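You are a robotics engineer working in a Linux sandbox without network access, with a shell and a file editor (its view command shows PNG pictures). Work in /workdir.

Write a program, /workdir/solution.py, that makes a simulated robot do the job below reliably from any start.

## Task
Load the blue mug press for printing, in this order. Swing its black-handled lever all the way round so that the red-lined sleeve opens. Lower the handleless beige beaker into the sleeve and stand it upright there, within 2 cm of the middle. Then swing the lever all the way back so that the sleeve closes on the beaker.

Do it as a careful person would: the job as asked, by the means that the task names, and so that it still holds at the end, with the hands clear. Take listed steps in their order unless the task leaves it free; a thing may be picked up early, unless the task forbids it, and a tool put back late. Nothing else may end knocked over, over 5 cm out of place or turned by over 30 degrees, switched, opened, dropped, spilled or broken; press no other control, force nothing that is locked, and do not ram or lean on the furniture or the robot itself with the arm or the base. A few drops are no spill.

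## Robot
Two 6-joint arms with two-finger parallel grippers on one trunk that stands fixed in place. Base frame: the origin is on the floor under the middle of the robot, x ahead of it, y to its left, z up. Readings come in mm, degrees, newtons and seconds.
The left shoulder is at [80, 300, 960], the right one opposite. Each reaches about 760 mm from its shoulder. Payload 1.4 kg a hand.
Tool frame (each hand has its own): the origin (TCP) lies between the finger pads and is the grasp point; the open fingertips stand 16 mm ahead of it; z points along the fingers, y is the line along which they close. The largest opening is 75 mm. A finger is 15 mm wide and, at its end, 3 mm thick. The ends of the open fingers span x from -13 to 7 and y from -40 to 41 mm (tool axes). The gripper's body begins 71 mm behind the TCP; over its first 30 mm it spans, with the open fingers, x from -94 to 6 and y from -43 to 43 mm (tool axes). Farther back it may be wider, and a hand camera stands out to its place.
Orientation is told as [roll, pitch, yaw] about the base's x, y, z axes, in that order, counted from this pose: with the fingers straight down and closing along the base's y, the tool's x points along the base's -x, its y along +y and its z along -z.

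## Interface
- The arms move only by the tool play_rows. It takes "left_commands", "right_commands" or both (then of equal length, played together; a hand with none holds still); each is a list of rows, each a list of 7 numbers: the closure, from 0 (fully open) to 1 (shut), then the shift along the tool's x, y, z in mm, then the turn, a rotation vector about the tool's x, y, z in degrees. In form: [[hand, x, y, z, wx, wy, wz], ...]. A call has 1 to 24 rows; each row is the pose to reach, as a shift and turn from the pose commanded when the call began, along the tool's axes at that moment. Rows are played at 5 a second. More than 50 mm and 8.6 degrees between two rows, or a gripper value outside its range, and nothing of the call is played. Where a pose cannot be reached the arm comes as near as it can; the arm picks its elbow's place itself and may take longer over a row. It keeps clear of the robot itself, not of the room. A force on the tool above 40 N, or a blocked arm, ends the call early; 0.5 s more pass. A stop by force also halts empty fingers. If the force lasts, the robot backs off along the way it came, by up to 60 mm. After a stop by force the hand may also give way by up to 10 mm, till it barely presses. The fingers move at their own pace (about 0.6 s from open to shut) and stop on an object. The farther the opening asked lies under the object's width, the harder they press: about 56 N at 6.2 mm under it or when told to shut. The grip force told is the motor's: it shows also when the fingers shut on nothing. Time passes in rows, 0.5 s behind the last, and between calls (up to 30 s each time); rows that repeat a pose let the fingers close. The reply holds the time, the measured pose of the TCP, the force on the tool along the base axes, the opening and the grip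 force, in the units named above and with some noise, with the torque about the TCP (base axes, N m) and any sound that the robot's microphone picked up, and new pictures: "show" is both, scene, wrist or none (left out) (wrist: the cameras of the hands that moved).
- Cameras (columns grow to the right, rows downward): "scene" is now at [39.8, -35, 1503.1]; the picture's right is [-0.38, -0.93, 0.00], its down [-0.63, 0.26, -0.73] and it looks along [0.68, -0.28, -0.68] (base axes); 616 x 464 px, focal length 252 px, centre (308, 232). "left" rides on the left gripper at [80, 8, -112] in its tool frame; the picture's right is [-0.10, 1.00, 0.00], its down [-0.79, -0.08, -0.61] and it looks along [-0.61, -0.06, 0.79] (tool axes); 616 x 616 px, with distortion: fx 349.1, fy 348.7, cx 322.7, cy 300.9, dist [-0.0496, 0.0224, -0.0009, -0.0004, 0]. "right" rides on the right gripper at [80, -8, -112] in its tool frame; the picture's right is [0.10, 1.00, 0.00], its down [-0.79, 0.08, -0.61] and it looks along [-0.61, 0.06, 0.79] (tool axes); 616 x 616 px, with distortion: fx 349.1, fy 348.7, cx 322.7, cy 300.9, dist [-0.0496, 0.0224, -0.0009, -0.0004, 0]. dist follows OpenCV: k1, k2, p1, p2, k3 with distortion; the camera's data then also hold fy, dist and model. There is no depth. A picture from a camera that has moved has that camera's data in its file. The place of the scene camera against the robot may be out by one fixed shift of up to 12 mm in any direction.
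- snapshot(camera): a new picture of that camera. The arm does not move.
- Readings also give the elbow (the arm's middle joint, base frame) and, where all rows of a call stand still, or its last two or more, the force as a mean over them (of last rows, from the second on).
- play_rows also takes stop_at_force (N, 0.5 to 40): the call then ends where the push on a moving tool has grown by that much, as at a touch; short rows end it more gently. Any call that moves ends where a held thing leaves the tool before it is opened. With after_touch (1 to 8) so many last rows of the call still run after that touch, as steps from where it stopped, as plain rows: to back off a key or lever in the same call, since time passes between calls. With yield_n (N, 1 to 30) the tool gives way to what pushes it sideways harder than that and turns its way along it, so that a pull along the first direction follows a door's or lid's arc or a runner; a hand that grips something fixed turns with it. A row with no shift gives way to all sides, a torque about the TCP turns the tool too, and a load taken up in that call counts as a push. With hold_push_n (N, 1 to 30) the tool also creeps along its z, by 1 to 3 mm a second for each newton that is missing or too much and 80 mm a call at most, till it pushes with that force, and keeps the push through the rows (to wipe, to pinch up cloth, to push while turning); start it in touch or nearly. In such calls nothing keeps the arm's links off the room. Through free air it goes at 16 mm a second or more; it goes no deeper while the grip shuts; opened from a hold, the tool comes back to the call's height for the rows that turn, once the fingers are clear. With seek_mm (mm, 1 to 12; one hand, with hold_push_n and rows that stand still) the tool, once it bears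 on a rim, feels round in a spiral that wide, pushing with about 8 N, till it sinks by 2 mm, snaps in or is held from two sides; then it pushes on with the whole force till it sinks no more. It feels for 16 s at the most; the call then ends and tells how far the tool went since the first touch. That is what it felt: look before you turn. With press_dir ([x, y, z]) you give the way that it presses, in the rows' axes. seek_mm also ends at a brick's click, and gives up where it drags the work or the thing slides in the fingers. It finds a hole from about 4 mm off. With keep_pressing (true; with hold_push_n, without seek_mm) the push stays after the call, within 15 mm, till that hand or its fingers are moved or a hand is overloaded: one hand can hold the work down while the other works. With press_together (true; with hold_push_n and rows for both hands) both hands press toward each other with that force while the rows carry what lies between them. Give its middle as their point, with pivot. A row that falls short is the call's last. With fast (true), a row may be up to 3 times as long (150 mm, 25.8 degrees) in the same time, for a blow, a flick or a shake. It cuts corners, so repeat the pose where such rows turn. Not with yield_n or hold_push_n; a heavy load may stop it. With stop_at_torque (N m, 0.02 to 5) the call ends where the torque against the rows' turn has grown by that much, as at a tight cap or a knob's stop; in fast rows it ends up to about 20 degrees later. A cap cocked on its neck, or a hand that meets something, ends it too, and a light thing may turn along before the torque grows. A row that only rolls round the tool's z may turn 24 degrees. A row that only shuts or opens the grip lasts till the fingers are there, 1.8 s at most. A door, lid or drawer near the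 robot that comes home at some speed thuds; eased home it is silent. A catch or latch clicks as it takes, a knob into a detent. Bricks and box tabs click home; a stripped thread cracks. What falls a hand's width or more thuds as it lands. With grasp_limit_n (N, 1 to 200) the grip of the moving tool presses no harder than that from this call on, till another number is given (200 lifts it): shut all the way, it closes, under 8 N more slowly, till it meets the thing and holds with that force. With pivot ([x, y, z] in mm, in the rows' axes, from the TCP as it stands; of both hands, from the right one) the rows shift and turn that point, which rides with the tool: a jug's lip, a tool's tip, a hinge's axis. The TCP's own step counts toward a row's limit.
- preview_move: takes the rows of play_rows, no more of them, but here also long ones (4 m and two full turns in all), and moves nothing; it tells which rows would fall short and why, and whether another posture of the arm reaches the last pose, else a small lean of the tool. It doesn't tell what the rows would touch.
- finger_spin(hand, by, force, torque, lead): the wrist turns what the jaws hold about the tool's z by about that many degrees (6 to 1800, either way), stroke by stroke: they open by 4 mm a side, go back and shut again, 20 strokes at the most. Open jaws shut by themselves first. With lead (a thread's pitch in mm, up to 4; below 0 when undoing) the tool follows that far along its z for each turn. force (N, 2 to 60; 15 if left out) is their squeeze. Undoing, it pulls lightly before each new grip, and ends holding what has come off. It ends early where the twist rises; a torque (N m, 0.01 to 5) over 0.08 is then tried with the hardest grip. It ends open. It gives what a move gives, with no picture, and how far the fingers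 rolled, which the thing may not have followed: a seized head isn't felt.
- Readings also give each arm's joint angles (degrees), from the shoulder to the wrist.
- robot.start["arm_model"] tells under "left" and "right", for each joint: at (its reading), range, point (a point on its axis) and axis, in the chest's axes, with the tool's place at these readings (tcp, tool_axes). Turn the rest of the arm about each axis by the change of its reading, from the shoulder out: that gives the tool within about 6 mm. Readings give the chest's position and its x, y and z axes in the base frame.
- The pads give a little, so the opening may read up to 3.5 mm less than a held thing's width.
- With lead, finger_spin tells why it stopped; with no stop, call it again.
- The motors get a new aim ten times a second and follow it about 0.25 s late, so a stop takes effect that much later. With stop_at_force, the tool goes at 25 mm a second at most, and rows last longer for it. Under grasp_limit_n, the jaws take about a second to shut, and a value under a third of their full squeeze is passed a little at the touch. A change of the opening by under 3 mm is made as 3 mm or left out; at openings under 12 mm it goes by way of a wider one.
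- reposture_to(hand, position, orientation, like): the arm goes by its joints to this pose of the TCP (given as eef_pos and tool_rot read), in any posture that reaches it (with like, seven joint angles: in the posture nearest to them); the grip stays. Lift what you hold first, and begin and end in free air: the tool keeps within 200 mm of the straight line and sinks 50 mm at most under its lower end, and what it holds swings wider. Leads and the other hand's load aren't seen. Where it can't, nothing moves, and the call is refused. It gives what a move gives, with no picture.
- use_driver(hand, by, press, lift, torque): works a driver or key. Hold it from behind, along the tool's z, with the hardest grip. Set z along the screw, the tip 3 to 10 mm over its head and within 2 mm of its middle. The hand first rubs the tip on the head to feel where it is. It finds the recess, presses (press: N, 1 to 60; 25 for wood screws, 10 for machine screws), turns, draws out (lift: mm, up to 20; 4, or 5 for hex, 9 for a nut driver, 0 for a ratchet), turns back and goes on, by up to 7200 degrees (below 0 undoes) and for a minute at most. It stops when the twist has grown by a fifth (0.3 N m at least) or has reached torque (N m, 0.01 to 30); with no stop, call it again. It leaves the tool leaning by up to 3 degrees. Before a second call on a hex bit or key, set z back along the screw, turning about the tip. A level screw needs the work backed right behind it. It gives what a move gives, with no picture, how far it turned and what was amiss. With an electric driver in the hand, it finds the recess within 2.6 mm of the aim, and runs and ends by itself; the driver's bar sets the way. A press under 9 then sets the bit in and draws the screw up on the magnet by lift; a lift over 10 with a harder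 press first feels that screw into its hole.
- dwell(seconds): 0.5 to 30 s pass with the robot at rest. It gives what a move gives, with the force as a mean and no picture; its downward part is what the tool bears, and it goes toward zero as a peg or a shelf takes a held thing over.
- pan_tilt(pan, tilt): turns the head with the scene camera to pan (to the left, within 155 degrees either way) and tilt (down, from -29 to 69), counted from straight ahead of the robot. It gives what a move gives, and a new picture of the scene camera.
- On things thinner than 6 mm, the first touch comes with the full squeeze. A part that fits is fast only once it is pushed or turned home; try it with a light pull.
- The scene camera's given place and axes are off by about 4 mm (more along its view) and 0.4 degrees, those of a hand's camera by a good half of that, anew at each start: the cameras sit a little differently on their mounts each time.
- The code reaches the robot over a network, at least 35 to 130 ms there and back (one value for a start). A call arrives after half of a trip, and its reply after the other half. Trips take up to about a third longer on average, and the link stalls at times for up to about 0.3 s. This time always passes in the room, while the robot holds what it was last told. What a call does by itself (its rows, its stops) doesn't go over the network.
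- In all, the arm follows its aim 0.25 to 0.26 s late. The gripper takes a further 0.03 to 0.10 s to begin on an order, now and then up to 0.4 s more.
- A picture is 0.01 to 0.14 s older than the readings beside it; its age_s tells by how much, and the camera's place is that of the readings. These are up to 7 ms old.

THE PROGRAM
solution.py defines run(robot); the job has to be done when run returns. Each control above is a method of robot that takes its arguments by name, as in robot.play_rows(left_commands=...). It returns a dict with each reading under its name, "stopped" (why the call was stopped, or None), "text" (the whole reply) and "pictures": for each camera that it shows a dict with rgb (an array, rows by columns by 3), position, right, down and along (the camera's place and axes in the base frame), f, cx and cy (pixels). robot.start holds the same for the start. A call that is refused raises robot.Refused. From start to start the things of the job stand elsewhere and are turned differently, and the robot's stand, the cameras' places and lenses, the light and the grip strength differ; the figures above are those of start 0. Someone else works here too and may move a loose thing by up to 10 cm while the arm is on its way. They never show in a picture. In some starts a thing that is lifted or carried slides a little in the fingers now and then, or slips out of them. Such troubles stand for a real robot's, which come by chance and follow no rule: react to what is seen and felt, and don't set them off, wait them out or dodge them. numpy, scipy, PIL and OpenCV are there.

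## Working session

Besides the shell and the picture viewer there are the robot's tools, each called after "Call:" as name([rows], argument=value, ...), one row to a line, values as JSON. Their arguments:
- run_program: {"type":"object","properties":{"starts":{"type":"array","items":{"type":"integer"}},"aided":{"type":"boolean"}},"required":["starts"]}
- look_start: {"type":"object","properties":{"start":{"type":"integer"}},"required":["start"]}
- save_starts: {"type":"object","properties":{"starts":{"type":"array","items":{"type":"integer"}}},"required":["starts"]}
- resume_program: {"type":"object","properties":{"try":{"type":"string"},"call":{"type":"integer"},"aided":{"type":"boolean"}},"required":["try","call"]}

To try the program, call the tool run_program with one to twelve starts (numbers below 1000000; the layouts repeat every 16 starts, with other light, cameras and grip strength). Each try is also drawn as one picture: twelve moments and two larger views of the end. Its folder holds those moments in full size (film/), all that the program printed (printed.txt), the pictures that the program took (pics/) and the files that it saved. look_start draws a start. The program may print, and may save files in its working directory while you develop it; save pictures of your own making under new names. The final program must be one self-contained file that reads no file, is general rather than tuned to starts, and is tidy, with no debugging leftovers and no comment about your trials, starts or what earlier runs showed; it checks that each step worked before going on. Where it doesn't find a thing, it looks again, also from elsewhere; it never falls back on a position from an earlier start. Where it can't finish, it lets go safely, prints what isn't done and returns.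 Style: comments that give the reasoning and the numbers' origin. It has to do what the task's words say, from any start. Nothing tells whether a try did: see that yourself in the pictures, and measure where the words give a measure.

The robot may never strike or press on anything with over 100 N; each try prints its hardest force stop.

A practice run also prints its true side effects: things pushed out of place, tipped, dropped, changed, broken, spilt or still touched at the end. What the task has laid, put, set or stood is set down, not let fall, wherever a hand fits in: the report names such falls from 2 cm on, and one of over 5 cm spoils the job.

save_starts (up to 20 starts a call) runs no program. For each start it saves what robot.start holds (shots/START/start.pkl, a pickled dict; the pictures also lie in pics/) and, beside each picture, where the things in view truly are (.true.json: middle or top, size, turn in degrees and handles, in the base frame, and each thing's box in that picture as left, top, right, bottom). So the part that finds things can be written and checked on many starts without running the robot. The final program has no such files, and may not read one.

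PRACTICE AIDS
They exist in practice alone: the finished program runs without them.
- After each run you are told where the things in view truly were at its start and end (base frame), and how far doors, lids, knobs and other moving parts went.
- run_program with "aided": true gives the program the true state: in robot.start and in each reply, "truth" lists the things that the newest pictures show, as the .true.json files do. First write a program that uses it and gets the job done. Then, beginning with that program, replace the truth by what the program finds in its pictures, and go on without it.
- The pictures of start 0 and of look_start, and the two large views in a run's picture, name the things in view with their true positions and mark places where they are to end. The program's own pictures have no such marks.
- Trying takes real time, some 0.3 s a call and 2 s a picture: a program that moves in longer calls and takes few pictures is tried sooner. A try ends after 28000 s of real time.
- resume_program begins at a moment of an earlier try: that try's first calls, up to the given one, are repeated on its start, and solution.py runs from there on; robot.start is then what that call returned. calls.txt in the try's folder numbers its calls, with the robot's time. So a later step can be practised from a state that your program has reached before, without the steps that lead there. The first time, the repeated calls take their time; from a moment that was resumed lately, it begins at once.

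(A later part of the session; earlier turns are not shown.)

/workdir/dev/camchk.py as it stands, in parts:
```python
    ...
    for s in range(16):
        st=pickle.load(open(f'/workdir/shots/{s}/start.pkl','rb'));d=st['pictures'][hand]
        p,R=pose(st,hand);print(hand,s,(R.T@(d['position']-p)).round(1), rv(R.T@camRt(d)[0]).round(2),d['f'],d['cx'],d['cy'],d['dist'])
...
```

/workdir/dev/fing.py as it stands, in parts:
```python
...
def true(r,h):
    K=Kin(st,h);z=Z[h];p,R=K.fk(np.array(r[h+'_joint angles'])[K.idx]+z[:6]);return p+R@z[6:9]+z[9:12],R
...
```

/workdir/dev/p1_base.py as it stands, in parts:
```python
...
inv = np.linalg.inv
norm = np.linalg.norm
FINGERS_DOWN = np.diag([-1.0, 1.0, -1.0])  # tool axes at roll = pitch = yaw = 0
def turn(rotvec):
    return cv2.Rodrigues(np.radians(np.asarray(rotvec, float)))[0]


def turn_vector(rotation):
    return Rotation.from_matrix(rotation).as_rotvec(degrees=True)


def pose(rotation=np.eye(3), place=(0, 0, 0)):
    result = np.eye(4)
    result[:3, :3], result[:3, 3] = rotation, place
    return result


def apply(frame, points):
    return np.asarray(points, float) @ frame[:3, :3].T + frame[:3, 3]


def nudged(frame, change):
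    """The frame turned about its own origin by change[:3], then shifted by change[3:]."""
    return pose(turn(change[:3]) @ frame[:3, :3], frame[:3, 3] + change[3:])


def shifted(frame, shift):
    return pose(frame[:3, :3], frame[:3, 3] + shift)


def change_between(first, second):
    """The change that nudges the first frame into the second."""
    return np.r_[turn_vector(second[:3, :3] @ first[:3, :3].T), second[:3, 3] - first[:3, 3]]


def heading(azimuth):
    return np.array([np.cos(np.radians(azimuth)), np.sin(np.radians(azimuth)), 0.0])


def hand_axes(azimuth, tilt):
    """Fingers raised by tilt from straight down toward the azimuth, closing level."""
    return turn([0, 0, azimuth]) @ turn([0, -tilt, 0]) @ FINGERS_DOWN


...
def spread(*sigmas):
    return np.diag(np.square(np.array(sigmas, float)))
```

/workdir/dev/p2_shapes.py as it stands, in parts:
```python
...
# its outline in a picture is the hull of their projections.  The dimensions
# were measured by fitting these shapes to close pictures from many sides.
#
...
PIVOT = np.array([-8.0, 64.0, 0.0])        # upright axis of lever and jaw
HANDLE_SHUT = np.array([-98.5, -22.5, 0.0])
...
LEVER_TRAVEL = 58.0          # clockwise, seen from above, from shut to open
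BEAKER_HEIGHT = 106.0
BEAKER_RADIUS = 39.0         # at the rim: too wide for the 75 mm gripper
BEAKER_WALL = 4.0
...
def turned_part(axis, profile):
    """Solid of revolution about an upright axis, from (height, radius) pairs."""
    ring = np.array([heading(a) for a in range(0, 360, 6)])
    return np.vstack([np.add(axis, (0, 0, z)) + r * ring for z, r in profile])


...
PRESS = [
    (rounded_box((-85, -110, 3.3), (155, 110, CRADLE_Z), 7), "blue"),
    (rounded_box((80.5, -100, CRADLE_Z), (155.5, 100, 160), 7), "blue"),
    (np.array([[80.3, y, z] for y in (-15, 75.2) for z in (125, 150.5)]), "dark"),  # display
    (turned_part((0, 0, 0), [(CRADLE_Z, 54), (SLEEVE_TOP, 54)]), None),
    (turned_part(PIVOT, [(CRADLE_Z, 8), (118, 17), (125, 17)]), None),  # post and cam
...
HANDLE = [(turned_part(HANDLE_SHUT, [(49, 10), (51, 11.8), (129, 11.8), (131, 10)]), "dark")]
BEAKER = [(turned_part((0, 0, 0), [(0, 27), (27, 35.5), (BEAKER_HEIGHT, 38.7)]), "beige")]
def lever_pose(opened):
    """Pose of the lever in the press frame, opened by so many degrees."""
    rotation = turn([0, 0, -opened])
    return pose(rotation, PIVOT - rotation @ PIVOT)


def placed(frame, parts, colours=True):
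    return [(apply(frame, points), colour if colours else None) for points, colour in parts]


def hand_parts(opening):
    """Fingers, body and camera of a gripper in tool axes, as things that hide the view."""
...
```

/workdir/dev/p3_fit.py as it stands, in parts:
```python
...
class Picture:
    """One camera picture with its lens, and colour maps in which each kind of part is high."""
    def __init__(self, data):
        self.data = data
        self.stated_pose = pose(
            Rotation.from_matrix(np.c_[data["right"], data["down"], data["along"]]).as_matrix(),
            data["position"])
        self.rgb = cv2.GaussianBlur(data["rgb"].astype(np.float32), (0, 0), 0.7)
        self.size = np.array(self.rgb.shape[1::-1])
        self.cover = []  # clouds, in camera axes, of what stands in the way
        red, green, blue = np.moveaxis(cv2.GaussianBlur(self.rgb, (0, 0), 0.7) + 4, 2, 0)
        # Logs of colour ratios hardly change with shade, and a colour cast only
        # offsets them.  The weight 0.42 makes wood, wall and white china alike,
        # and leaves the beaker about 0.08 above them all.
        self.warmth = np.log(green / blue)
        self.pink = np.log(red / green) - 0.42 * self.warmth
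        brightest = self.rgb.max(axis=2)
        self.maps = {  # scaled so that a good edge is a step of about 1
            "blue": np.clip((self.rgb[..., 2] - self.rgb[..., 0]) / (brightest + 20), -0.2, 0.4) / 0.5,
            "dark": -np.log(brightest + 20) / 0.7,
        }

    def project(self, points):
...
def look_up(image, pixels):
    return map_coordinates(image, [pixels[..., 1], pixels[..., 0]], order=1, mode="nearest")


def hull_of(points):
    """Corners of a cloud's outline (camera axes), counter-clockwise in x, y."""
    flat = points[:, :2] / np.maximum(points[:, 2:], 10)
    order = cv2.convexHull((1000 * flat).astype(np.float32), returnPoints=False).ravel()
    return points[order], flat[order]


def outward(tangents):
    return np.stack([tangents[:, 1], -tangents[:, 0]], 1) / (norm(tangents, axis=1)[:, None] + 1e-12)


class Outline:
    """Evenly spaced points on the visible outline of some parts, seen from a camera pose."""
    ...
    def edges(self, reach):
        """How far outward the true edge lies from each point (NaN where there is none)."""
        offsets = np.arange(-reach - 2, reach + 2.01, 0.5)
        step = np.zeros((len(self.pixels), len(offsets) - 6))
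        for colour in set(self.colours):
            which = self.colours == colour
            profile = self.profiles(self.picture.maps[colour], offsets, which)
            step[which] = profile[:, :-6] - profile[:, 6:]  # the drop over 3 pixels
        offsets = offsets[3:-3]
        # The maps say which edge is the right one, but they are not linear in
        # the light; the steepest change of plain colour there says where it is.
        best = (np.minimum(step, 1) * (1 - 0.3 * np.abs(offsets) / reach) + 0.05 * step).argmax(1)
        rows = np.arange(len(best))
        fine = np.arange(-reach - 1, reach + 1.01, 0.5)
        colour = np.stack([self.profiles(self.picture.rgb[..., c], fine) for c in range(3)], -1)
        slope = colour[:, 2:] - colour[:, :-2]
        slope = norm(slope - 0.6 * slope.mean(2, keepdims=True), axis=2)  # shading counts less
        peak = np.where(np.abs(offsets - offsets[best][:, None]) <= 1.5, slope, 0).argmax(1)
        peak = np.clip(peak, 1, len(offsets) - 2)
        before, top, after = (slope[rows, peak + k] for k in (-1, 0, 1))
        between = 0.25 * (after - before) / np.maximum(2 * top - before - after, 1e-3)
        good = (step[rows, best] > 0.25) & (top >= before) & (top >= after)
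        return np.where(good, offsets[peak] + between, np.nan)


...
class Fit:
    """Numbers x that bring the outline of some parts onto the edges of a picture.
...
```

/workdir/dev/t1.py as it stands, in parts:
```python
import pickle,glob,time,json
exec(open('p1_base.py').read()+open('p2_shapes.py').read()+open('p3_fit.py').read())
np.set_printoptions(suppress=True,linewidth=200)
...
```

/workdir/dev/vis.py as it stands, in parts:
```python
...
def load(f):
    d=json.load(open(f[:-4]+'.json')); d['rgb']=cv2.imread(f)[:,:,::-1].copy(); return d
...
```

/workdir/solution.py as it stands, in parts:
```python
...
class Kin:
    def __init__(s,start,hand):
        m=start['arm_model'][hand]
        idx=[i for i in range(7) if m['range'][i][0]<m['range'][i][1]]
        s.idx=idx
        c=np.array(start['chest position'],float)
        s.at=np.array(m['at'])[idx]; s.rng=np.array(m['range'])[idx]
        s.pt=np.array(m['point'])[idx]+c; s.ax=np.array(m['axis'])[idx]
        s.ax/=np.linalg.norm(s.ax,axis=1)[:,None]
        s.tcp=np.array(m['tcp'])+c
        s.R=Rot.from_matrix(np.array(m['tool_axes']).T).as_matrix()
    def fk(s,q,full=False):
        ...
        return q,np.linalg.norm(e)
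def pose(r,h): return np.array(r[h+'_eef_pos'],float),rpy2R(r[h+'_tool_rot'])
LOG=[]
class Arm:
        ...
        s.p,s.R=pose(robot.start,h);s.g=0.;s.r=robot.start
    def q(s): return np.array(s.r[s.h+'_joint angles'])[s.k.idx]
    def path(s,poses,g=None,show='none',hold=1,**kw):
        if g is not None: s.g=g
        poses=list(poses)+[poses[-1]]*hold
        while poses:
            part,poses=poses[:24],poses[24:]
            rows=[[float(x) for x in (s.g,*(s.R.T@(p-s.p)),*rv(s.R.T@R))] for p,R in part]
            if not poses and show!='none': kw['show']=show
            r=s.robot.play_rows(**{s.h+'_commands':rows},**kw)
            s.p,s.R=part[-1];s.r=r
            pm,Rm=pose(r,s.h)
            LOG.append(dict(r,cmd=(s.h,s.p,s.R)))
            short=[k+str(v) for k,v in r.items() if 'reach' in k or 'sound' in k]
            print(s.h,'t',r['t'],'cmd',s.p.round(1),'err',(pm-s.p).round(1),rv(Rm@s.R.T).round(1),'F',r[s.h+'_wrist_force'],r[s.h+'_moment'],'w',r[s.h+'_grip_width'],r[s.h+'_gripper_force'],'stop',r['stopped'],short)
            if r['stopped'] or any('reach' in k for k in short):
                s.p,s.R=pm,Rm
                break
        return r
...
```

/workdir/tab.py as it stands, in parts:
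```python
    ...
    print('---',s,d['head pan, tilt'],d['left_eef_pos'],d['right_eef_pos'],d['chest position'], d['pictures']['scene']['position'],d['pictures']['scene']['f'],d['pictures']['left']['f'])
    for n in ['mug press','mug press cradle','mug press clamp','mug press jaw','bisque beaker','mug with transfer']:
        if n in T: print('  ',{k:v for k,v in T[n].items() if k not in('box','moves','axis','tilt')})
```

View /workdir/m1.png

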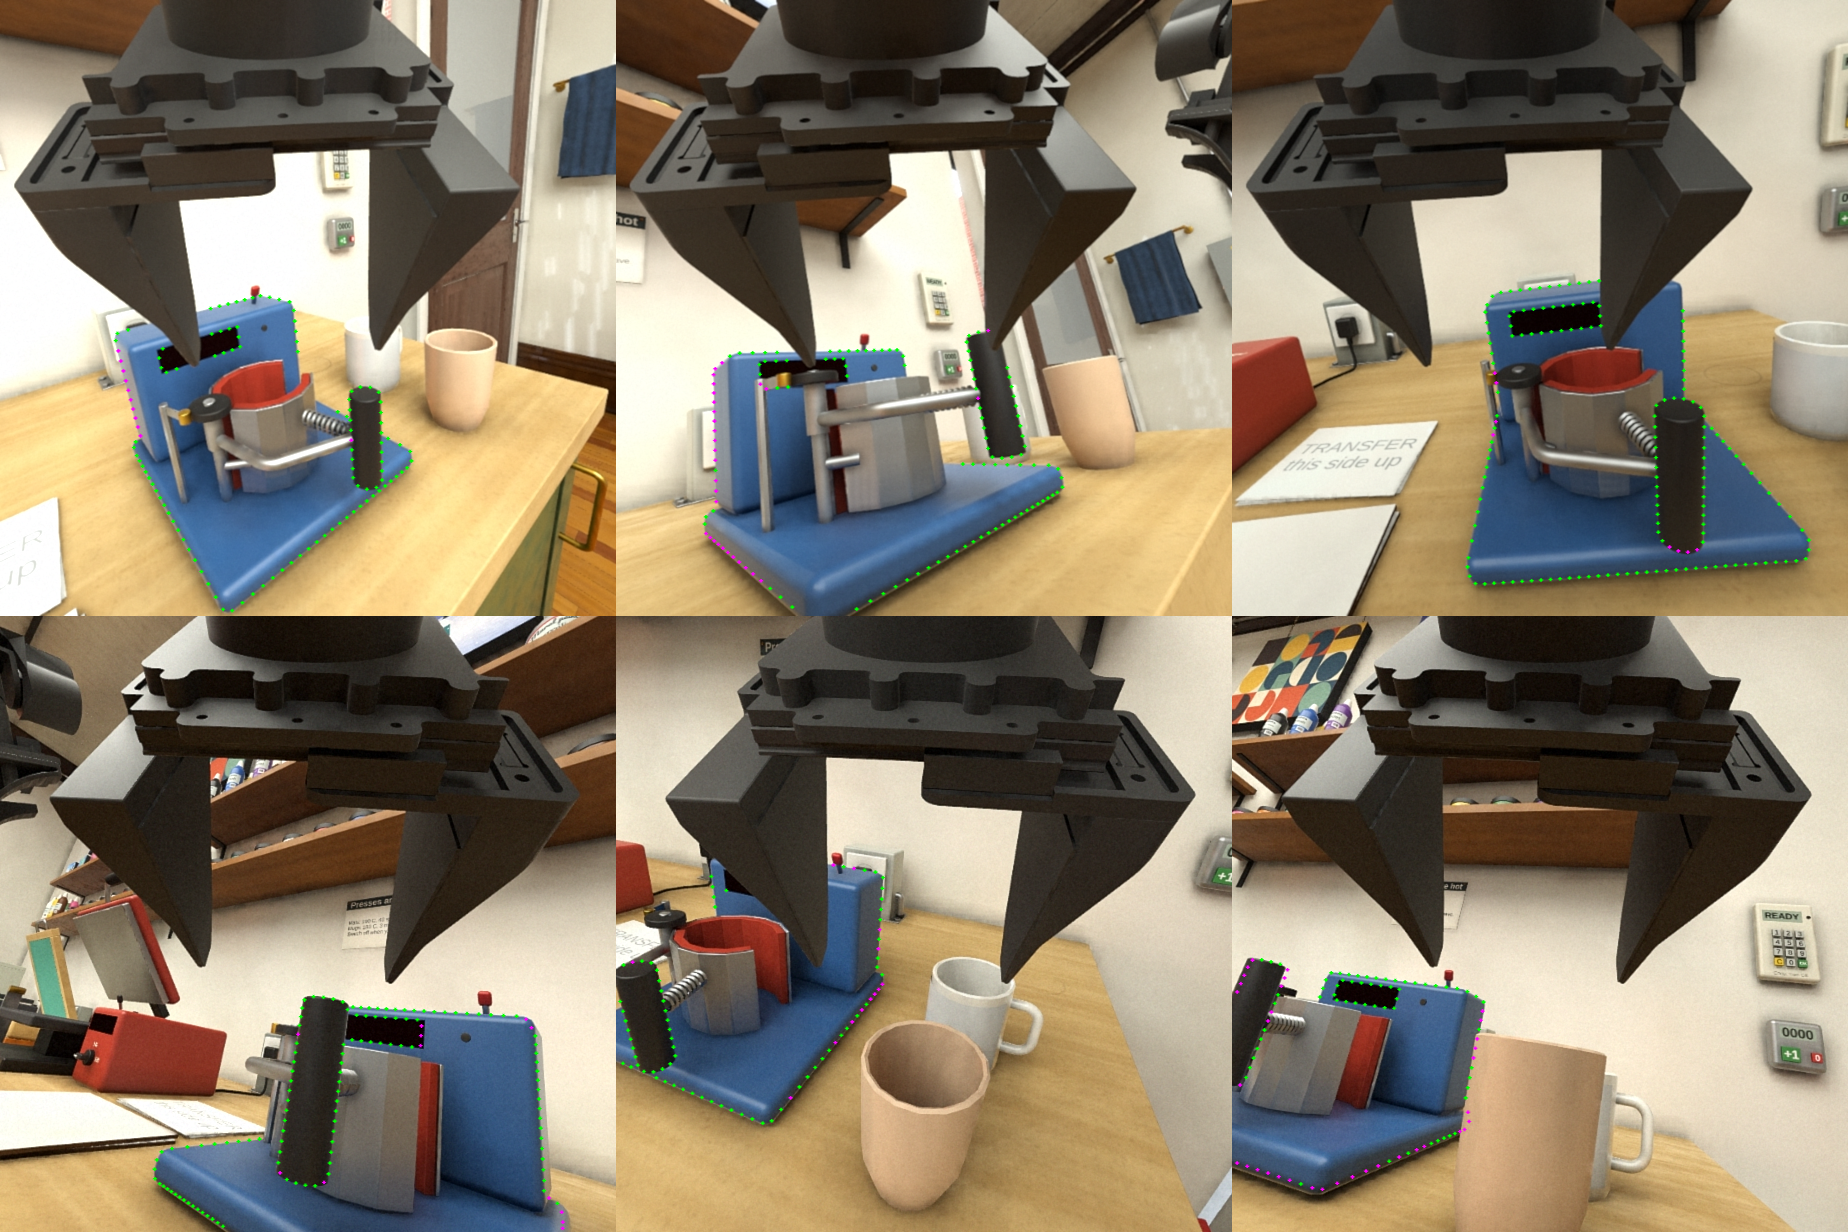

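```bash
cd /workdir/dev; python3 - <<'E'
s=open('p3_fit.py').read()
s=s.replace('''        self.maps = {  # scaled so that a good edge is a step of about 1
            "blue": np.clip((self.rgb[..., 2] - self.rgb[..., 0]) / (brightest + 20), -0.2, 0.4) / 0.5,
            "dark": -np.log(brightest + 20) / 0.7,
        }
''','''        self.blue = np.clip((self.rgb[..., 2] - self.rgb[..., 0]) / (brightest + 20), -0.2, 0.4)
        # The maps are scaled so that a good edge is a step of about 1.  Seen at a
        # glancing angle the blue paint turns grey, but stays darker than the room.
        self.maps = {
            "blue": self.blue - 0.7 * np.log(self.rgb[..., 0] + 40),
            "dark": -1.4 * np.log(brightest + 20),
        }
        self.brightness = brightest

    def learn_beige(self, pixels):
        """Make the map for the beaker from its colour, in this light, at these pixels."""
        pink, warmth, bright = (np.median(look_up(image, pixels))
                                for image in (self.pink, self.warmth, self.brightness))
        unlike = np.sqrt(np.square((self.pink - pink) / 0.065) + np.square((self.warmth - warmth) / 0.22)
                         + np.square(np.maximum(0.5 - self.brightness / bright, 0) / 0.15))
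        self.maps["beige"] = 1 - np.clip(unlike, 0.2, 1.2)
''')
s=s.replace('''(np.minimum(step, 1) * (1 - 0.3 * np.abs(offsets) / reach) + 0.05 * step).argmax(1)''','''(np.minimum(step, 0.5) * (1 - 0.3 * np.abs(offsets) / reach) + 0.1 * step).argmax(1)''')
open('p3_fit.py','w').write(s)
E
cat > p4_find.py <<'E'

# ---------------------------------------------------------------------------
# Finding the press, its lever and the beaker
# ---------------------------------------------------------------------------

def find_press(picture):
    """Pose of the press in the base frame from a head picture, or None."""
    mask = cv2.morphologyEx((picture.blue > 0.2).astype(np.uint8), cv2.MORPH_CLOSE, np.ones((5, 5)))
    _, _, stats, middles = cv2.connectedComponentsWithStats(mask)
    camera = picture.stated_pose
    fits = []
    for blob in np.argsort(-stats[1:, cv2.CC_STAT_AREA])[:3] + 1:
        ray = camera[:3, :3] @ picture.ray(middles[blob])
        if stats[blob, cv2.CC_STAT_AREA] < 500 or ray[2] > -0.2:
            continue
        for yaw in (0, -25, 25):
            # First guess: the blue's middle lies 50 mm over a bench of the usual
            # 900 mm.  The press's size in the picture then gives the real height.
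            middle = camera[:3, 3] + ray * (950 - camera[2, 3]) / ray[2]
            guess = pose(turn([0, 0, yaw]), middle - 50 * heading(yaw) - [0, 0, 50])
            sight = ray / norm(ray)
            doubt = spread(0.3, 0.3, 8, 12, 12, 12)
            doubt[3:, 3:] += 50 ** 2 * np.outer(sight, sight)
            fit = Fit(picture, PRESS, lambda x: inv(nudged(guess, x)) @ camera, np.zeros(6), doubt)
            if fit.agree >= 50 and fit.share > 0.6:
                fits.append((fit.agree - 0.3 * fit.seen, nudged(guess, fit.x)))
    return max(fits, key=lambda f: f[0])[1] if fits else None


def find_lever(picture, camera, around=LEVER_TRAVEL / 2, doubt=25.0, hiding=()):
    """How many degrees the lever stands open, or None if its handle isn't seen."""
    def camera_at(x):
        return inv(lever_pose(x[0])) @ camera

    fits = []
    for start in np.arange(around - 1.4 * doubt, around + 1.4 * doubt + 0.1, min(doubt, 7)):
        parts = HANDLE + placed(inv(lever_pose(start)), PRESS[3:] + list(hiding), colours=False)
        fits.append(Fit(picture, parts, camera_at, [start], spread(3)))
    fit = max(fits, key=lambda f: f.agree - 0.3 * f.seen)
    return fit.x[0] if fit.agree >= 12 and fit.share > 0.55 else None


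def beaker_candidates(picture, camera):
    """Places on the bench where a pinkish beaker would fit the picture, the likeliest first."""
    x, y = np.mgrid[-320:200:6.0, -560:560:6.0]
    feet = np.stack([x.ravel(), y.ravel(), 0 * x.ravel()], 1)
    feet = feet[(np.abs(feet[:, 1]) > 130) | (feet[:, 0] < -105)]  # not where the press stands
    ahead = (feet - camera[:3, 3]) * [1, 1, 0]
    ahead /= norm(ahead, axis=1)[:, None]
    side, up = np.cross(ahead, [0, 0, 1]), np.array([0, 0, 1.0])

    def pixels(spots):  # (to the side, away from the camera, up), in mm from each foot
        return picture.project(apply(inv(camera), np.stack(
            [feet + s * side + a * ahead + z * up for s, a, z in spots], 1)))

    inner = pixels([(s * r, 0, z) for s in (-1, 0, 1) for z, r in ((15, 20), (45, 27), (75, 28), (100, 28))]
                   + [(0, 24, 106), (0, -16, 4)])
    outer = pixels([(s * r, 0, z) for s in (-1, 1) for z, r in ((10, 43), (45, 49), (75, 50), (100, 51))]
                   + [(0, 56, 106), (0, -46, 0)])
    lit = np.where(picture.brightness > 0.25 * np.percentile(picture.brightness, 80), picture.pink, -1)
    within, around = look_up(lit, inner), look_up(lit, outer)
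    level = np.median(within, axis=1)[:, None]
    # Pinker than its surroundings, even within, and neither the red of the
    # machines nor the orange of the floor (0.25 or more over the picture's middle).
    score = (np.clip(level - around, -0.03, 0.06).mean(1)
             - np.minimum(np.abs(within - level), 0.1).mean(1))
    usual = np.median(picture.pink)
    score[(level[:, 0] > usual + 0.2) | (level[:, 0] < usual - 0.05)] = -1
    score[~np.all((inner > 0) & (inner < picture.size), axis=(1, 2))] = -1
    places = []
    while len(places) < 4 and score.max() > 0.015:
        places.append(feet[score.argmax()])
        score[norm(feet - places[-1], axis=1) < 50] = -1
    return places


def fit_beaker(picture, camera, guess, doubt, hiding=()):
    """The beaker's pose near a guess, with its covariance, or None if it isn't there.

    The five numbers fitted are its lean about x and y, and the shift of its rim.
    """
    rim = pose(place=(0, 0, BEAKER_HEIGHT))

    def beaker_at(x):
        return nudged(guess @ rim, np.r_[x[:2], 0, x[2:]]) @ inv(rim)

    # The colour is taken where the guess has the beaker's wall and nothing hides it.
    wall = apply(inv(camera) @ guess, turned_part((0, 0, 0), [(z, 20) for z in range(25, 100, 10)])[::5])
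    for cloud in picture.cover + [points for points, _ in placed(inv(camera), hiding)]:
        if 20 < cloud[:, 2].mean() and norm(cloud.mean(0)) < norm(wall.mean(0)) + 15 and len(wall):
            flat = hull_of(cloud)[1]
            offsets = (wall[:, :2] / np.maximum(wall[:, 2:], 10))[:, None] - flat
            clear = (offsets * outward(np.roll(flat, -1, 0) - flat)).sum(2).max(1) > 0
            wall = wall[clear] if clear.sum() >= 8 else wall
    pixels = picture.project(wall)
    pixels = pixels[np.all((pixels > 0) & (pixels < picture.size), axis=1) & (wall[:, 2] > 20)]
    if len(pixels) < 8:
        return None
    picture.learn_beige(pixels)
    fit = Fit(picture, BEAKER + placed(inv(guess), hiding, colours=False),
              lambda x: inv(beaker_at(x)) @ camera, np.zeros(5), doubt)
    fit.pose = beaker_at(fit.x)
    fit.doubt = inv(fit.information + inv(doubt))
    DEBUG.append(fit)
    return fit if fit.agree >= 20 and fit.share > 0.55 else None


def find_beaker(picture, camera):
    """Pose of the beaker standing somewhere on the bench, or None."""
    fits = [fit_beaker(picture, camera, pose(place=foot), spread(0.3, 0.3, 6, 6, 2), PRESS)
            for foot in beaker_candidates(picture, camera)]
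    fits = [fit for fit in fits if fit]
    return max(fits, key=lambda f: f.share).pose if fits else None

DEBUG = []
E
cat > common.py <<'E'
import pickle,glob,time,json,sys
exec(''.join(open('/workdir/dev/'+f).read() for f in ['p1_base.py','p2_shapes.py','p3_fit.py','p4_find.py']))
np.set_printoptions(suppress=True,linewidth=200)
def show(fit,s=1):
    im=cv2.resize(fit.picture.data['rgb'],None,fx=s,fy=s)
    o=Outline(fit.picture,fit.camera_at(fit.x),fit.parts);e=o.edges(2) if len(o.pixels) else []
    for p,k in zip(o.pixels,e): cv2.circle(im,tuple(np.round(((p+.5)*s-.5)*16).astype(int)),20,(0,255,0) if abs(k)<1.2 else (255,0,255),-1,cv2.LINE_AA,4)
    return im[::-1,::-1,::-1] if 'dist' in fit.picture.data else im[:,:,::-1]
E
cat > t2.py <<'E'
from common import *
for s in range(16):
    st=pickle.load(open(f'/workdir/shots/{s}/start.pkl','rb'))
    T={t['name']:t for t in json.load(open(f'/workdir/shots/{s}/pics/000_scene.true.json'))['things']}
    org=np.array(T['mug press clamp']['pivot'])-[-8,64,69]
    t=time.time();pic=Picture(st['pictures']['scene']);W=find_press(pic)
    if W is None: print(s,'no press');continue
    cam=inv(W)@pic.stated_pose;t1=time.time()
    lv=find_lever(pic,cam);t2=time.time();DEBUG.clear();B=find_beaker(pic,cam);t3=time.time()
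    tb=np.array(T['bisque beaker']['centre'])-[0,0,53]-org
    print(s,change_between(pose(place=org),W).round(1),'lever',lv and round(lv,1),'beaker',None if B is None else (B[:3,3]-tb).round(1),[(f.agree,f.seen) for f in DEBUG],np.round([t1-t,t2-t1,t3-t2],1))
E
python3 t1.py; python3 t2.py
```

```text
left [ 3.   0.5 -3.5 -4.9  4.9 -5.2] [ 3.   0.4 -3.5 -5.2  4.8 -5.3] 109 117 [0.2 0.2 0.2 0.6 1.  1. ] 0.23
left [ 3.5  0.6 -3.4 -4.1  4.1 -7.9] [ 3.6  0.5 -3.4 -4.3  3.7 -8.1] 109 129 [0.2 0.2 0.1 0.3 0.6 0.7] 0.25
left [  4.1  -0.6  -2.5  -2.1   4.1 -12.8] [  3.6  -1.1   2.2  -6.8  -5.7 -16.1] 108 128 [0.1 0.2 0.2 0.3 1.  0.6] 0.23
left [  5.3   1.1  -2.2  -0.5   3.6 -12.1] [  5.3   1.   -2.1  -0.5   3.1 -12.5] 125 130 [0.1 0.2 0.1 0.4 0.5 0.4] 0.24
left [ 3.5  2.1 -3.7 -5.4  0.9 -7.1] [ 3.6  2.1 -3.6 -5.3  0.4 -7. ] 150 158 [0.1 0.1 0.1 0.4 0.3 0.5] 0.25
left [ 1.6 -0.4 -3.3 -2.1  3.1 -5.4] [ 1.5 -0.4 -3.4 -2.2  3.2 -5.5] 113 118 [0.2 0.2 0.2 0.8 0.6 1. ] 0.22
right [-1.3 -3.7  3.2 -6.2  6.9  6.8] [-1.3 -3.7  3.2 -6.1  6.8  6.9] 120 129 [0.2 0.2 0.1 0.5 0.6 0.7] 0.23
right [-1.7 -3.8  3.1 -6.4  8.2  7.3] [-1.6 -3.7  3.1 -6.4  8.   7.3] 143 148 [0.1 0.1 0.1 0.3 0.3 0.4] 0.26
right [ -2.2  -4.4   0.6 -10.5   5.   12. ] [ -2.2  -4.5   0.5 -10.4   4.9  11.8] 117 128 [0.1 0.1 0.1 0.4 0.4 0.4] 0.25
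right [-1.  -5.5  2.5 -3.8  6.8  7.1] [-1.2 -5.6  2.5 -4.2  6.4  7.3] 95 105 [0.3 0.1 0.2 0.3 0.8 0.5] 0.25
right [-1.7 -3.1  3.9 -2.9  1.5  5.6] [-1.8 -3.2  3.7 -3.2  2.6  5.2] 73 80 [0.4 0.3 0.2 0.8 1.6 1.7] 0.19
right [-2.6 -3.1  2.9 -4.5 -0.5  9.9] [-2.6 -3.4  2.8 -4.6  0.7  8.4] 84 97 [0.3 0.2 0.2 0.7 1.1 1.5] 0.21
right [-3.6 -3.3  1.4 -7.9 -2.3 13.5] [-3.7 -3.1 -0.9 -7.5 12.8 15.1] 71 96 [0.3 0.2 0.2 0.7 1.2 1. ] 0.2
0 [ 0.  -0.   0.1 13.9  9.1  5.8] lever -0.6 beaker [ 0.4 -4.   0. ] [(42, 54), (10, 46), (0, 31), (14, 52)] [0.4 0.2 0.1]
1 [ 0.   0.  -0.2  1.5  2.8 -4.2] lever -0.9 beaker None [(24, 52), (10, 43), (0, 54), (11, 65)] [0.8 0.1 0.2]
2 [ 0.   0.  -0.4 12.   4.7 -5.3] lever -0.6 beaker [-0.7 -5.   0.7] [(41, 60), (24, 58), (27, 91), (3, 43)] [0.4 0.3 0.3]
3 [ 0.   0.  -0.4  3.   6.5 -0.5] lever -0.8 beaker [ 0.5 -3.7 -0.1] [(53, 57), (6, 43), (5, 40), (10, 64)] [0.8 0.2 0.2]
4 [-0.   0.   0.2  7.6  2.3  0.2] lever -0.1 beaker [-2.6 -2.8  0.1] [(49, 68), (11, 47), (18, 75), (16, 86)] [0.4 0.1 0.4]
5 [-0.  -0.   0.1 -1.4  1.8  0. ] lever -0.1 beaker [ 2.  -3.3 -0.2] [(60, 70), (16, 71), (16, 61), (23, 63)] [0.4 0.4 0.4]
6 [ 0.   0.  -0.2  0.2  5.3 -3.1] lever -0.8 beaker [ 0.4 -1.5  0.4] [(40, 54), (28, 65), (18, 48), (0, 30)] [0.8 0.1 0.2]
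7 [ 0.  -0.   0.8  2.6 12.8  8.8] lever 0.4 beaker [-3.  -1.3  1.1] [(48, 56), (21, 55), (8, 72), (8, 59)] [0.4 0.1 0.2]
8 [ 0.   0.   0.5 10.9 -1.5 -6.4] lever 0.2 beaker None [(32, 66), (13, 72), (13, 48), (0, 41)] [0.8 0.4 0.3]
9 [-0.   0.   0.4 -2.2  2.3 -7.1] lever -0.3 beaker [ 1.2 -3.2  0.1] [(50, 55), (19, 74), (19, 82), (12, 55)] [0.4 0.1 0.4]
10 [0.  0.  0.2 5.4 8.7 1.4] lever -0.5 beaker [-1.  -4.8  0.8] [(47, 70), (17, 67), (13, 56), (0, 43)] [0.4 0.5 0.4]
11 [ 0.  -0.   0.   3.3 -7.4 12.5] lever -0.1 beaker [-0.6 -2.1 -0. ] [(47, 63), (6, 71), (15, 70), (1, 32)] [0.4 0.1 0.4]
12 [ 0.  -0.   0.2 10.5  9.8  9.2] lever -0.3 beaker [-1.7 -3.9  0.7] [(42, 57), (4, 61), (8, 54), (13, 55)] [0.4 0.1 0.1]
13 [ 0.   0.  -0.1  2.8  3.5 -5. ] lever -0.9 beaker [ 2.3 -5.1 -0.6] [(43, 56), (20, 71), (10, 57), (4, 41)] [0.4 0.1 0.2]
14 [ 0.1  0.  -0.   8.  -1.8 -1.7] lever 0.0 beaker [-2.5 -1.3  0.8] [(43, 53), (4, 70), (18, 51), (7, 66)] [0.4 0.1 0.3]
15 [0.  0.  0.2 6.7 6.2 0.7] lever -0.7 beaker [-0.6 -0.9  0.5] [(59, 68), (18, 84), (7, 48), (17, 71)] [0.4 0.1 0.4]
```

```bash
cd /workdir/dev; cat > p5_arm.py <<'E'

# ---------------------------------------------------------------------------
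# The arms
# ---------------------------------------------------------------------------

class Trouble(Exception):
    """A step that didn't work, and can't be made to."""


class Arm:
    """One arm, moved to true poses in the press frame.

    The hand truly lies some degrees and up to 2 cm from where the motors read
    it.  Every hand picture that shows the press measures that error, and a
    Gaussian process carries the measurements over to other postures.
    """

    def __init__(self, job, name):
        self.job, self.name = job, name
        self.side = 1 if name == "left" else -1
        start = job.robot.start
        model = start["arm_model"][name]
        self.used = [i for i, (low, high) in enumerate(model["range"]) if low < high]
        chest = pose(np.array(start["chest axes"]).T, start["chest position"])
        self.rest, self.limits, axes, points = (
            np.array(model[key], float)[self.used] for key in ("at", "range", "axis", "point"))
        self.axes = (axes / norm(axes, axis=1)[:, None]) @ chest[:3, :3].T
        self.points = apply(chest, points)
        self.rest_tool = chest @ pose(
            Rotation.from_matrix(np.array(model["tool_axes"]).T).as_matrix(), model["tcp"])
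        self.command = self.reading()
        self.closure = 0.0
        self.mount = inv(self.command) @ Picture(start["pictures"][name]).stated_pose
        self.measured = []  # (joints, error terms, error, its covariance) for each picture

    # Readings ---------------------------------------------------------------

    def read(self, what):
        return self.job.reply[f"{self.name}_{what}"]

    def reading(self):
        rotation = Rotation.from_euler("xyz", self.read("tool_rot"), degrees=True).as_matrix()
        return pose(rotation @ FINGERS_DOWN, self.read("eef_pos"))

    def joints(self):
        return np.array(self.read("joint angles"), float)[self.used]

    # Kinematics -------------------------------------------------------------

    def chain(self, joints):
        """The tool's pose in the base frame, and its change per degree of each joint."""
        frame, axes, points = np.eye(4), [], []
        for axis, point, angle in zip(self.axes, self.points, joints - self.rest):
            axes.append(frame[:3, :3] @ axis)
            points.append(apply(frame, point))
            rotation = turn(axis * angle)
            frame = frame @ pose(rotation, point - rotation @ point)
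        tool = frame @ self.rest_tool
        return tool, np.c_[axes, np.radians(np.cross(axes, tool[:3, 3] - points))].T

    def solve(self, target, spare=4.0):
        """Joints for a pose in the base frame, and whether they reach it with degrees to spare."""
        low, high = self.limits[:, 0] + spare, self.limits[:, 1] - spare
        low[2] += 3 * spare  # the elbow is straight at about 13 degrees
        joints = self.rest + [0, 0, 0, -30, 0, 0]
        weights = np.array([3.5] * 3 + [1] * 3)  # a degree moves the wrist by 3.5 mm
        for _ in range(40):
            tool, slopes = self.chain(joints)
            miss, slopes = weights * change_between(tool, target), weights[:, None] * slopes
            if norm(miss) < 0.1:
                break
            step = np.linalg.solve(slopes.T @ slopes + 0.01 * np.eye(6), slopes.T @ miss)
            joints, before = np.clip(joints + step * min(1, 25 / np.abs(step).max()), low, high), joints
            if norm(joints - before) < 0.01:
                break
        return joints, norm(miss) < 0.5

    # Where the hand truly is ------------------------------------------------

    def error_terms(self, joints):
        """What one standard deviation of each steady cause adds to the error."""
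        tool, slopes = self.chain(joints)
        zero = np.zeros((3, 3))
        return np.c_[slopes * [1, 1, 1, 1.5, 1.5, 4],    # joint zeros, the wrist's the worst
                     np.r_[zero, 10 * np.eye(3)],        # the head camera's placing of the press
                     np.r_[0.4 * np.eye(3), zero],
                     np.r_[zero, 4 * tool[:3, :3]]]      # a shift in the hand

    def error(self, joints):
        """Mean and covariance of the nudge from the read pose to the true one."""
        def kernel(a, b):
            apart = np.sum(np.square(a[0] - b[0]))
            return (a[1] @ b[1].T + np.exp(-apart / (2 * 40 ** 2)) * spread(0.4, 0.4, 0.4, 2, 2, 2)  # sag
                    + np.exp(-apart / (2 * 8 ** 2)) * spread(0.25, 0.25, 0.25, 1, 1, 1))             # play

        here = (joints, self.error_terms(joints))
        mean, covariance = np.zeros(6), kernel(here, here)
        if self.measured:
            among = np.block([[kernel(a, b) + (a[3] if a is b else 0) for b in self.measured]
                              for a in self.measured])
            across = np.hstack([kernel(here, b) for b in self.measured])
            gain = np.linalg.solve(among, across.T).T
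            mean, covariance = gain @ np.concatenate([m[2] for m in self.measured]), covariance - gain @ across.T
        return mean, covariance + spread(0.15, 0.15, 0.15, 0.6, 0.6, 0.6)

    def tool(self):
        """The true pose of the tool in the press frame."""
        return inv(self.job.press) @ nudged(self.reading(), self.error(self.joints())[0])

    def aim(self, target):
        """What the motors read when the tool truly is at a pose in the press frame."""
        wanted = motors = self.job.press @ target
        for _ in range(2):
            motors = nudged(wanted, -self.error(self.solve(motors)[0])[0])
        return motors

    def reaches(self, target):
        return self.solve(self.aim(target))[1]

    def bearing(self, place):
        """Azimuth of a place in the press frame, seen from this arm's shoulder."""
        way = place - apply(inv(self.job.press), self.points[0])
        return np.degrees(np.arctan2(way[1], way[0]))

    def parts(self):
        return placed(self.tool(), hand_parts(self.read("grip_width")))

    def look(self, parts):
        """A hand picture and its camera's pose in the press frame.

        Where enough of the parts (known, in the press frame) is in view, they
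        correct that pose and what is known of the arm's error.
        """
        self.job.reply = self.job.robot.snapshot(camera=self.name)
        picture = Picture(self.job.reply["pictures"][self.name])
        picture.cover = [points for points, _ in placed(inv(self.mount), hand_parts(self.read("grip_width")))]
        joints, reading = self.joints(), self.reading()
        mean, covariance = self.error(joints)

        def camera_at(error):
            return inv(self.job.press) @ nudged(reading, error) @ self.mount

        fit = Fit(picture, parts, camera_at, mean, covariance)
        picture.located = fit.agree >= 45 and fit.share > 0.6
        print(f"   look {self.name} {fit.agree}/{fit.seen} err", fit.x.round(1), "new", (fit.x - mean).round(1), "sd", np.sqrt(np.diag(covariance)).round(1))
        DEBUG.append(fit)
        if picture.located:
            noise = inv(fit.information + inv(spread(5, 5, 5, 30, 30, 30)))
            alone = fit.x + noise @ np.linalg.solve(covariance, fit.x - mean)  # the prior taken out again
            self.measured.append((joints, self.error_terms(joints), alone,
                                  noise + spread(0.15, 0.15, 0.15, 0.6, 0.6, 0.6)))
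        picture.camera = camera_at(fit.x if picture.located else mean)
        return picture

    # Moving -----------------------------------------------------------------

    def play(self, poses, **options):
        """Command poses (base frame), one a row.  False if the robot stopped short."""
        for first in range(0, len(poses), 24):
            part = poses[first:first + 24]
            steps = [inv(self.command) @ target for target in part]
            rows = [[float(v) for v in (self.closure, *step[:3, 3], *turn_vector(step[:3, :3]))] for step in steps]
            reply = self.job.reply = self.job.robot.play_rows(**{f"{self.name}_commands": rows}, **options)
            self.command = part[-1]
            print("  ", self.name, "t", reply["t"], "n", len(rows), "at", self.tool()[:3, 3].round(1) if self.job.press is not None else "", "lag", change_between(self.command, self.reading()).round(1), "F", self.read("wrist_force"), self.read("moment"), "w", self.read("grip_width"), self.read("gripper_force"), reply["stopped"] or "", [(k, v) for k, v in reply.items() if "reach" in k or "sound" in k or "heard" in k] or "")
            if reply["stopped"] or any("out of reach" in key for key in reply):
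                self.command = self.reading()  # the robot has given up the rest of the command
                return False
        return True

    def glide(self, goals, step=40.0, rest=1, **options):
        """Straight lines through poses in the base frame, step mm or 7 degrees a row at most."""
        poses = [self.command]
        for goal in goals:
            start, change = poses[-1], change_between(poses[-1], goal)
            count = int(max(norm(change[3:]) / step, norm(change[:3]) / min(7, step / 2))) + 1
            poses += [nudged(start, change * (i + 1) / count) for i in range(count)]
        return self.play(poses[1:] + poses[-1:] * rest, **options)

    def move(self, *targets, **options):
        return self.glide([self.aim(target) for target in targets], **options)

    def travel(self, motors):
        """A long way in free air.  Even turns of the joints stay in reach throughout."""
        start, end = self.solve(self.command, 0)[0], self.solve(motors)[0]
        for count in range(1, 80):
            poses = [self.command] + [self.chain(start + (end - start) * (i + 1) / count)[0] for i in range(count)]
            changes = np.array([change_between(a, b) for a, b in zip(poses, poses[1:])])
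            if norm(changes[:, 3:], axis=1).max() < 42 and norm(changes[:, :3], axis=1).max() < 7.5:
                break
        return self.play(poses[1:] + poses[-1:])

    def settle(self, target, within=1.2):
        """Friction leaves the joints up to 5 mm off their command: ask for the rest again."""
        motors = self.aim(target)
        for _ in range(4):
            miss = change_between(self.reading(), motors)
            if norm(miss[3:]) < within or norm(change_between(self.command, motors)[3:]) > 14:
                break
            if not self.glide([nudged(self.command, 0.8 * miss)], step=8):
                break
        return norm(change_between(self.reading(), motors)[3:])

    def set_opening(self, opening):
        """The opening (mm) that the fingers go to with the next rows."""
        self.closure = 1 - opening / 75

    def grip(self, opening, **options):
        self.set_opening(opening)
        self.play([self.command] * 4, **options)
        return self.read("grip_width")

E
cat > p6_job.py <<'E'

class Job:
    def __init__(self, robot):
        self.robot, self.reply = robot, robot.start
        self.press = None
        self.lever = 0.0
        self.beaker = None
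        self.left, self.right = Arm(self, "left"), Arm(self, "right")

    def scenery(self, beaker=True, handle=True):
        parts = PRESS + placed(lever_pose(self.lever), HANDLE, handle)
        return parts + (placed(self.beaker, BEAKER, False) if beaker and self.beaker is not None else [])

    def park(self, arm):
        arm.travel(pose(hand_axes(10 * arm.side, 35), (320, 370 * arm.side, 1100)))

    def head_picture(self, **aim):
        self.reply = self.robot.pan_tilt(**aim) if aim else self.robot.snapshot(camera="scene")
        return Picture(self.reply["pictures"]["scene"])

    def survey(self):
        for arm in (self.left, self.right):
            arm.glide([shifted(arm.command, (-50, 0, 40)), shifted(arm.command, (-50, 0, 130))], rest=0)
            self.park(arm)
        picture = self.head_picture(pan=-5, tilt=47)
        self.press = find_press(picture)
        camera = inv(self.press) @ picture.stated_pose
        self.lever = find_lever(picture, camera)
        self.beaker = find_beaker(picture, camera)
        print("press", self.press[:3, 3], "lever", self.lever, "beaker", self.beaker[:3, 3])

    def view_pose(self, arm, target, distance=320.0, azimuth=None, tilt=36):
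        target = np.array(target, float)
        azimuth = arm.bearing(target) if azimuth is None else azimuth
        for tilt in range(tilt, 80, 3):
            axes = hand_axes(azimuth, tilt)
            view = pose(axes, target - distance * axes @ [-0.25, 0, 0.97] - axes @ arm.mount[:3, 3])
            if arm.reaches(view):
                break
        return view

    def view_press(self, arm):
        arm.travel(arm.aim(self.view_pose(arm, (-25, 15, 70))))
        return arm.look(self.scenery())

    def handle_grasp(self, arm, opened):
        handle = apply(lever_pose(opened), HANDLE_SHUT)
        inward = np.degrees(np.arctan2(*(PIVOT - handle)[1::-1]))
        azimuth = inward + np.clip(arm.bearing(handle) - inward, -35, 35)
        axes = hand_axes(azimuth, 65)
        return pose(axes, handle + [0, 0, 117] - axes @ [6, 0, -8])

    def swing(self, arm, goal):
        grasp = self.handle_grasp(arm, self.lever)
        arm.set_opening(52)
        before = grasp @ pose(place=(-15, 0, -65))
        arm.travel(arm.aim(before))
        picture = arm.look(self.scenery())
        print("lever seen", find_lever(picture, picture.camera, self.lever, 4))
        arm.move(grasp, step=15)
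        arm.settle(grasp, 2.5)
        arm.grip(0, grasp_limit_n=15)
        way = np.sign(goal - self.lever)
        angles = np.arange(self.lever, goal + 6.1 * way, 4 * way)
        for a in angles[1:]:
            arm.move(self.handle_grasp(arm, a), step=10)
            h = apply(arm.tool(), [6, 0, -8]) - PIVOT
            print("      cmd", round(a, 1), "is", round(223.7 - np.degrees(np.arctan2(h[1], h[0])) % 360, 1), "r", round(norm(h[:2]), 1), "z", round(h[2], 1))
        self.lever = goal
        arm.move(self.handle_grasp(arm, goal), step=10)
        arm.grip(45)
        arm.move(self.handle_grasp(arm, goal) @ pose(place=(-15, 0, -65)), step=20)
        picture = arm.look(self.scenery())
        print("lever seen", find_lever(picture, picture.camera, self.lever, 4))

    def pinch(self, azimuth, tilt, dip=16.0):
        """Tool pose in the frame of the beaker."""
        behind = dip * np.tan(np.radians(tilt))
        ahead = 11 * np.cos(np.radians(tilt))
        inner = np.sqrt((BEAKER_RADIUS - BEAKER_WALL) ** 2 - ((behind + ahead) / 2) ** 2)
        corner = ((behind - ahead) / 2 * heading(azimuth) + (inner + BEAKER_RADIUS) / 2 * heading(azimuth - 90)
                  + [0, 0, BEAKER_HEIGHT - dip])
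        axes = hand_axes(azimuth, tilt)
        return pose(axes, corner - axes @ [6, 0, 16])

    def see_beaker(self, arm, guess, doubt):
        picture = arm.look(self.scenery())
        hiding = self.scenery(beaker=False) + [p for a in (self.left, self.right) if a is not arm for p in a.parts()]
        fit = fit_beaker(picture, picture.camera, guess, doubt, hiding)
        if fit:
            print("   beaker", fit.agree, fit.seen, "foot", fit.pose[:3, 3].round(1), "x", fit.x.round(1), "sd", np.sqrt(np.diag(fit.doubt)).round(1))
        else:
            print("   beaker not seen", DEBUG[-1].agree, DEBUG[-1].seen)
        return fit.pose if fit else None

    def truth(self):
        for t in self.reply.get("truth", []):
            if "beaker" in t["name"] or "clamp" in t["name"] or "jaw" in t["name"]:
                print("      TRUE", t["name"], t["centre"], t.get("tilt"), t.get("now"))

    def load(self, arm, other):
        self.view_press(other)
        self.view_press(arm) if False else None
        tilt = 60
        azimuth = arm.bearing(self.beaker[:3, 3])
        pinch = self.pinch(azimuth, tilt)
        arm.set_opening(28)
        arm.travel(arm.aim(shifted(self.beaker @ pinch, [0, 0, 60] - 60 * heading(azimuth))))
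        self.beaker = self.see_beaker(arm, self.beaker, spread(1, 1, 6, 6, 4))
        self.beaker = pose(place=self.beaker[:3, 3])
        arm.move(shifted(self.beaker @ pinch, [0, 0, 30]), step=20)
        self.beaker = self.see_beaker(arm, self.beaker, spread(1, 1, 3, 3, 3))
        self.beaker = pose(place=apply(self.beaker, [0, 0, 106]) - [0, 0, 106])
        arm.move(shifted(self.beaker @ pinch, [0, 0, 5]), step=8)
        arm.settle(self.beaker @ pinch)
        self.see_beaker(arm, self.beaker, spread(1, 1, 3, 3, 3))
        arm.grip(0, grasp_limit_n=200)
        self.beaker = self.see_beaker(arm, self.beaker, spread(3, 3, 3, 3, 3))
        self.truth()
        hold = inv(arm.tool()) @ self.beaker
        arm.move(shifted(arm.tool(), [0, 0, 30]), step=8)
        self.beaker = self.see_beaker(arm, arm.tool() @ hold, spread(3, 3, 3, 3, 3))
        self.truth()
        arm.move(shifted(arm.tool(), [0, 0, 100]), step=20)
        self.beaker = self.see_beaker(arm, arm.tool() @ hold, spread(3, 3, 3, 3, 3))
        self.truth()
        hold = inv(arm.tool()) @ self.beaker
        spin = (10 if arm.side < 0 else -15) - azimuth
        def at(z): return pose(turn([0, 0, spin]), (0, 0, z)) @ inv(hold)
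        arm.move(at(128), step=20)
        for z in (128, 80, 40, 24):
            arm.move(at(z), step=10)
            arm.settle(at(z), 2)
            self.beaker = self.see_beaker(arm, arm.tool() @ hold, spread(3, 3, 3, 3, 3)) if True else None
            self.beaker = arm.tool() @ hold
            self.see_beaker(other, arm.tool() @ hold, spread(3, 3, 4, 4, 4))
            self.truth()
        arm.grip(22)
        arm.move(shifted(arm.tool(), [0, 0, 40]), step=10)
        self.park(arm)
        self.see_beaker(other, self.beaker, spread(3, 3, 4, 4, 4))
        self.truth()


def run(robot):
    job = Job(robot)
    try:
        job.survey()
        job.view_press(job.left)
        job.swing(job.left, LEVER_TRAVEL)
        job.park(job.left)
        job.view_press(job.right)
        job.right.travel(job.right.aim(job.view_pose(job.right, job.beaker[:3, 3] + [0, 60, 60])))
        job.see_beaker(job.right, job.beaker, spread(1, 1, 6, 6, 4))
        job.load(job.right, job.left)
        job.swing(job.left, 0.0)
        job.park(job.left)
        job.head_picture()
    finally:
        dump()
E
cat > p9_debug.py <<'E'

def dump():
    import pickle
    out = []
    for i, fit in enumerate(DEBUG):
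        im = fit.picture.data["rgb"].copy()
        o = Outline(fit.picture, fit.camera_at(fit.x), fit.parts)
        e = o.edges(2) if len(o.pixels) else []
        out.append((id(fit.picture), fit.picture.data, o.pixels, e, fit.agree, fit.seen, fit.camera_at(fit.x)))
    pickle.dump(out, open("fits.pkl", "wb"))
np.set_printoptions(suppress=True, linewidth=200)
E
cat > build.sh <<'E'
cd /workdir/dev; cat p1_base.py p2_shapes.py p3_fit.py p4_find.py p5_arm.py p6_job.py p9_debug.py > ../solution.py; python3 -m py_compile ../solution.py; rm -rf ../__pycache__
E
cat > fits.py <<'E'
import sys,pickle,cv2,numpy as np,glob
# fits.py run first last : montage of the pictures with their fitted outlines
run=glob.glob(f'/workdir/runs/{int(sys.argv[1]):03d}_*')[0]
F=pickle.load(open(run+'/fits.pkl','rb'));ims={};txt={}
for k,d,px,e,a,s,_ in F:
    im=ims.setdefault(k,(d['rgb'].copy(),'dist' in d))[0];txt[k]=txt.get(k,'')+f' {a}/{s}'
    for p,x in zip(px,e): cv2.circle(im,tuple(np.round(p*16).astype(int)),16,(0,255,0) if abs(x)<1.2 else (255,0,255),-1,cv2.LINE_AA,4)
out=[]
for i,(k,(im,h)) in enumerate(ims.items()):
    c=np.zeros((616,616,3),np.uint8);c[:im.shape[0]]=im[::-1,::-1,::-1] if h else im[:,:,::-1];cv2.putText(c,f'#{i}'+txt[k],(5,20),0,.6,(0,255,255),2);out.append(c)
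print(len(out),'pictures')
sel=[out[int(i)] for i in sys.argv[2].split(',') if int(i)<len(out)]
cols=int(sys.argv[3]) if len(sys.argv)>3 else 3
while len(sel)%cols: sel.append(sel[0]*0)
m=np.vstack([np.hstack(sel[i:i+cols]) for i in range(0,len(sel),cols)])
if cols>3: m=cv2.resize(m,None,fx=3/cols,fy=3/cols,interpolation=cv2.INTER_AREA)
cv2.imwrite('/workdir/m1.png',m)
E
sh build.sh
```

```text
(no output)
```

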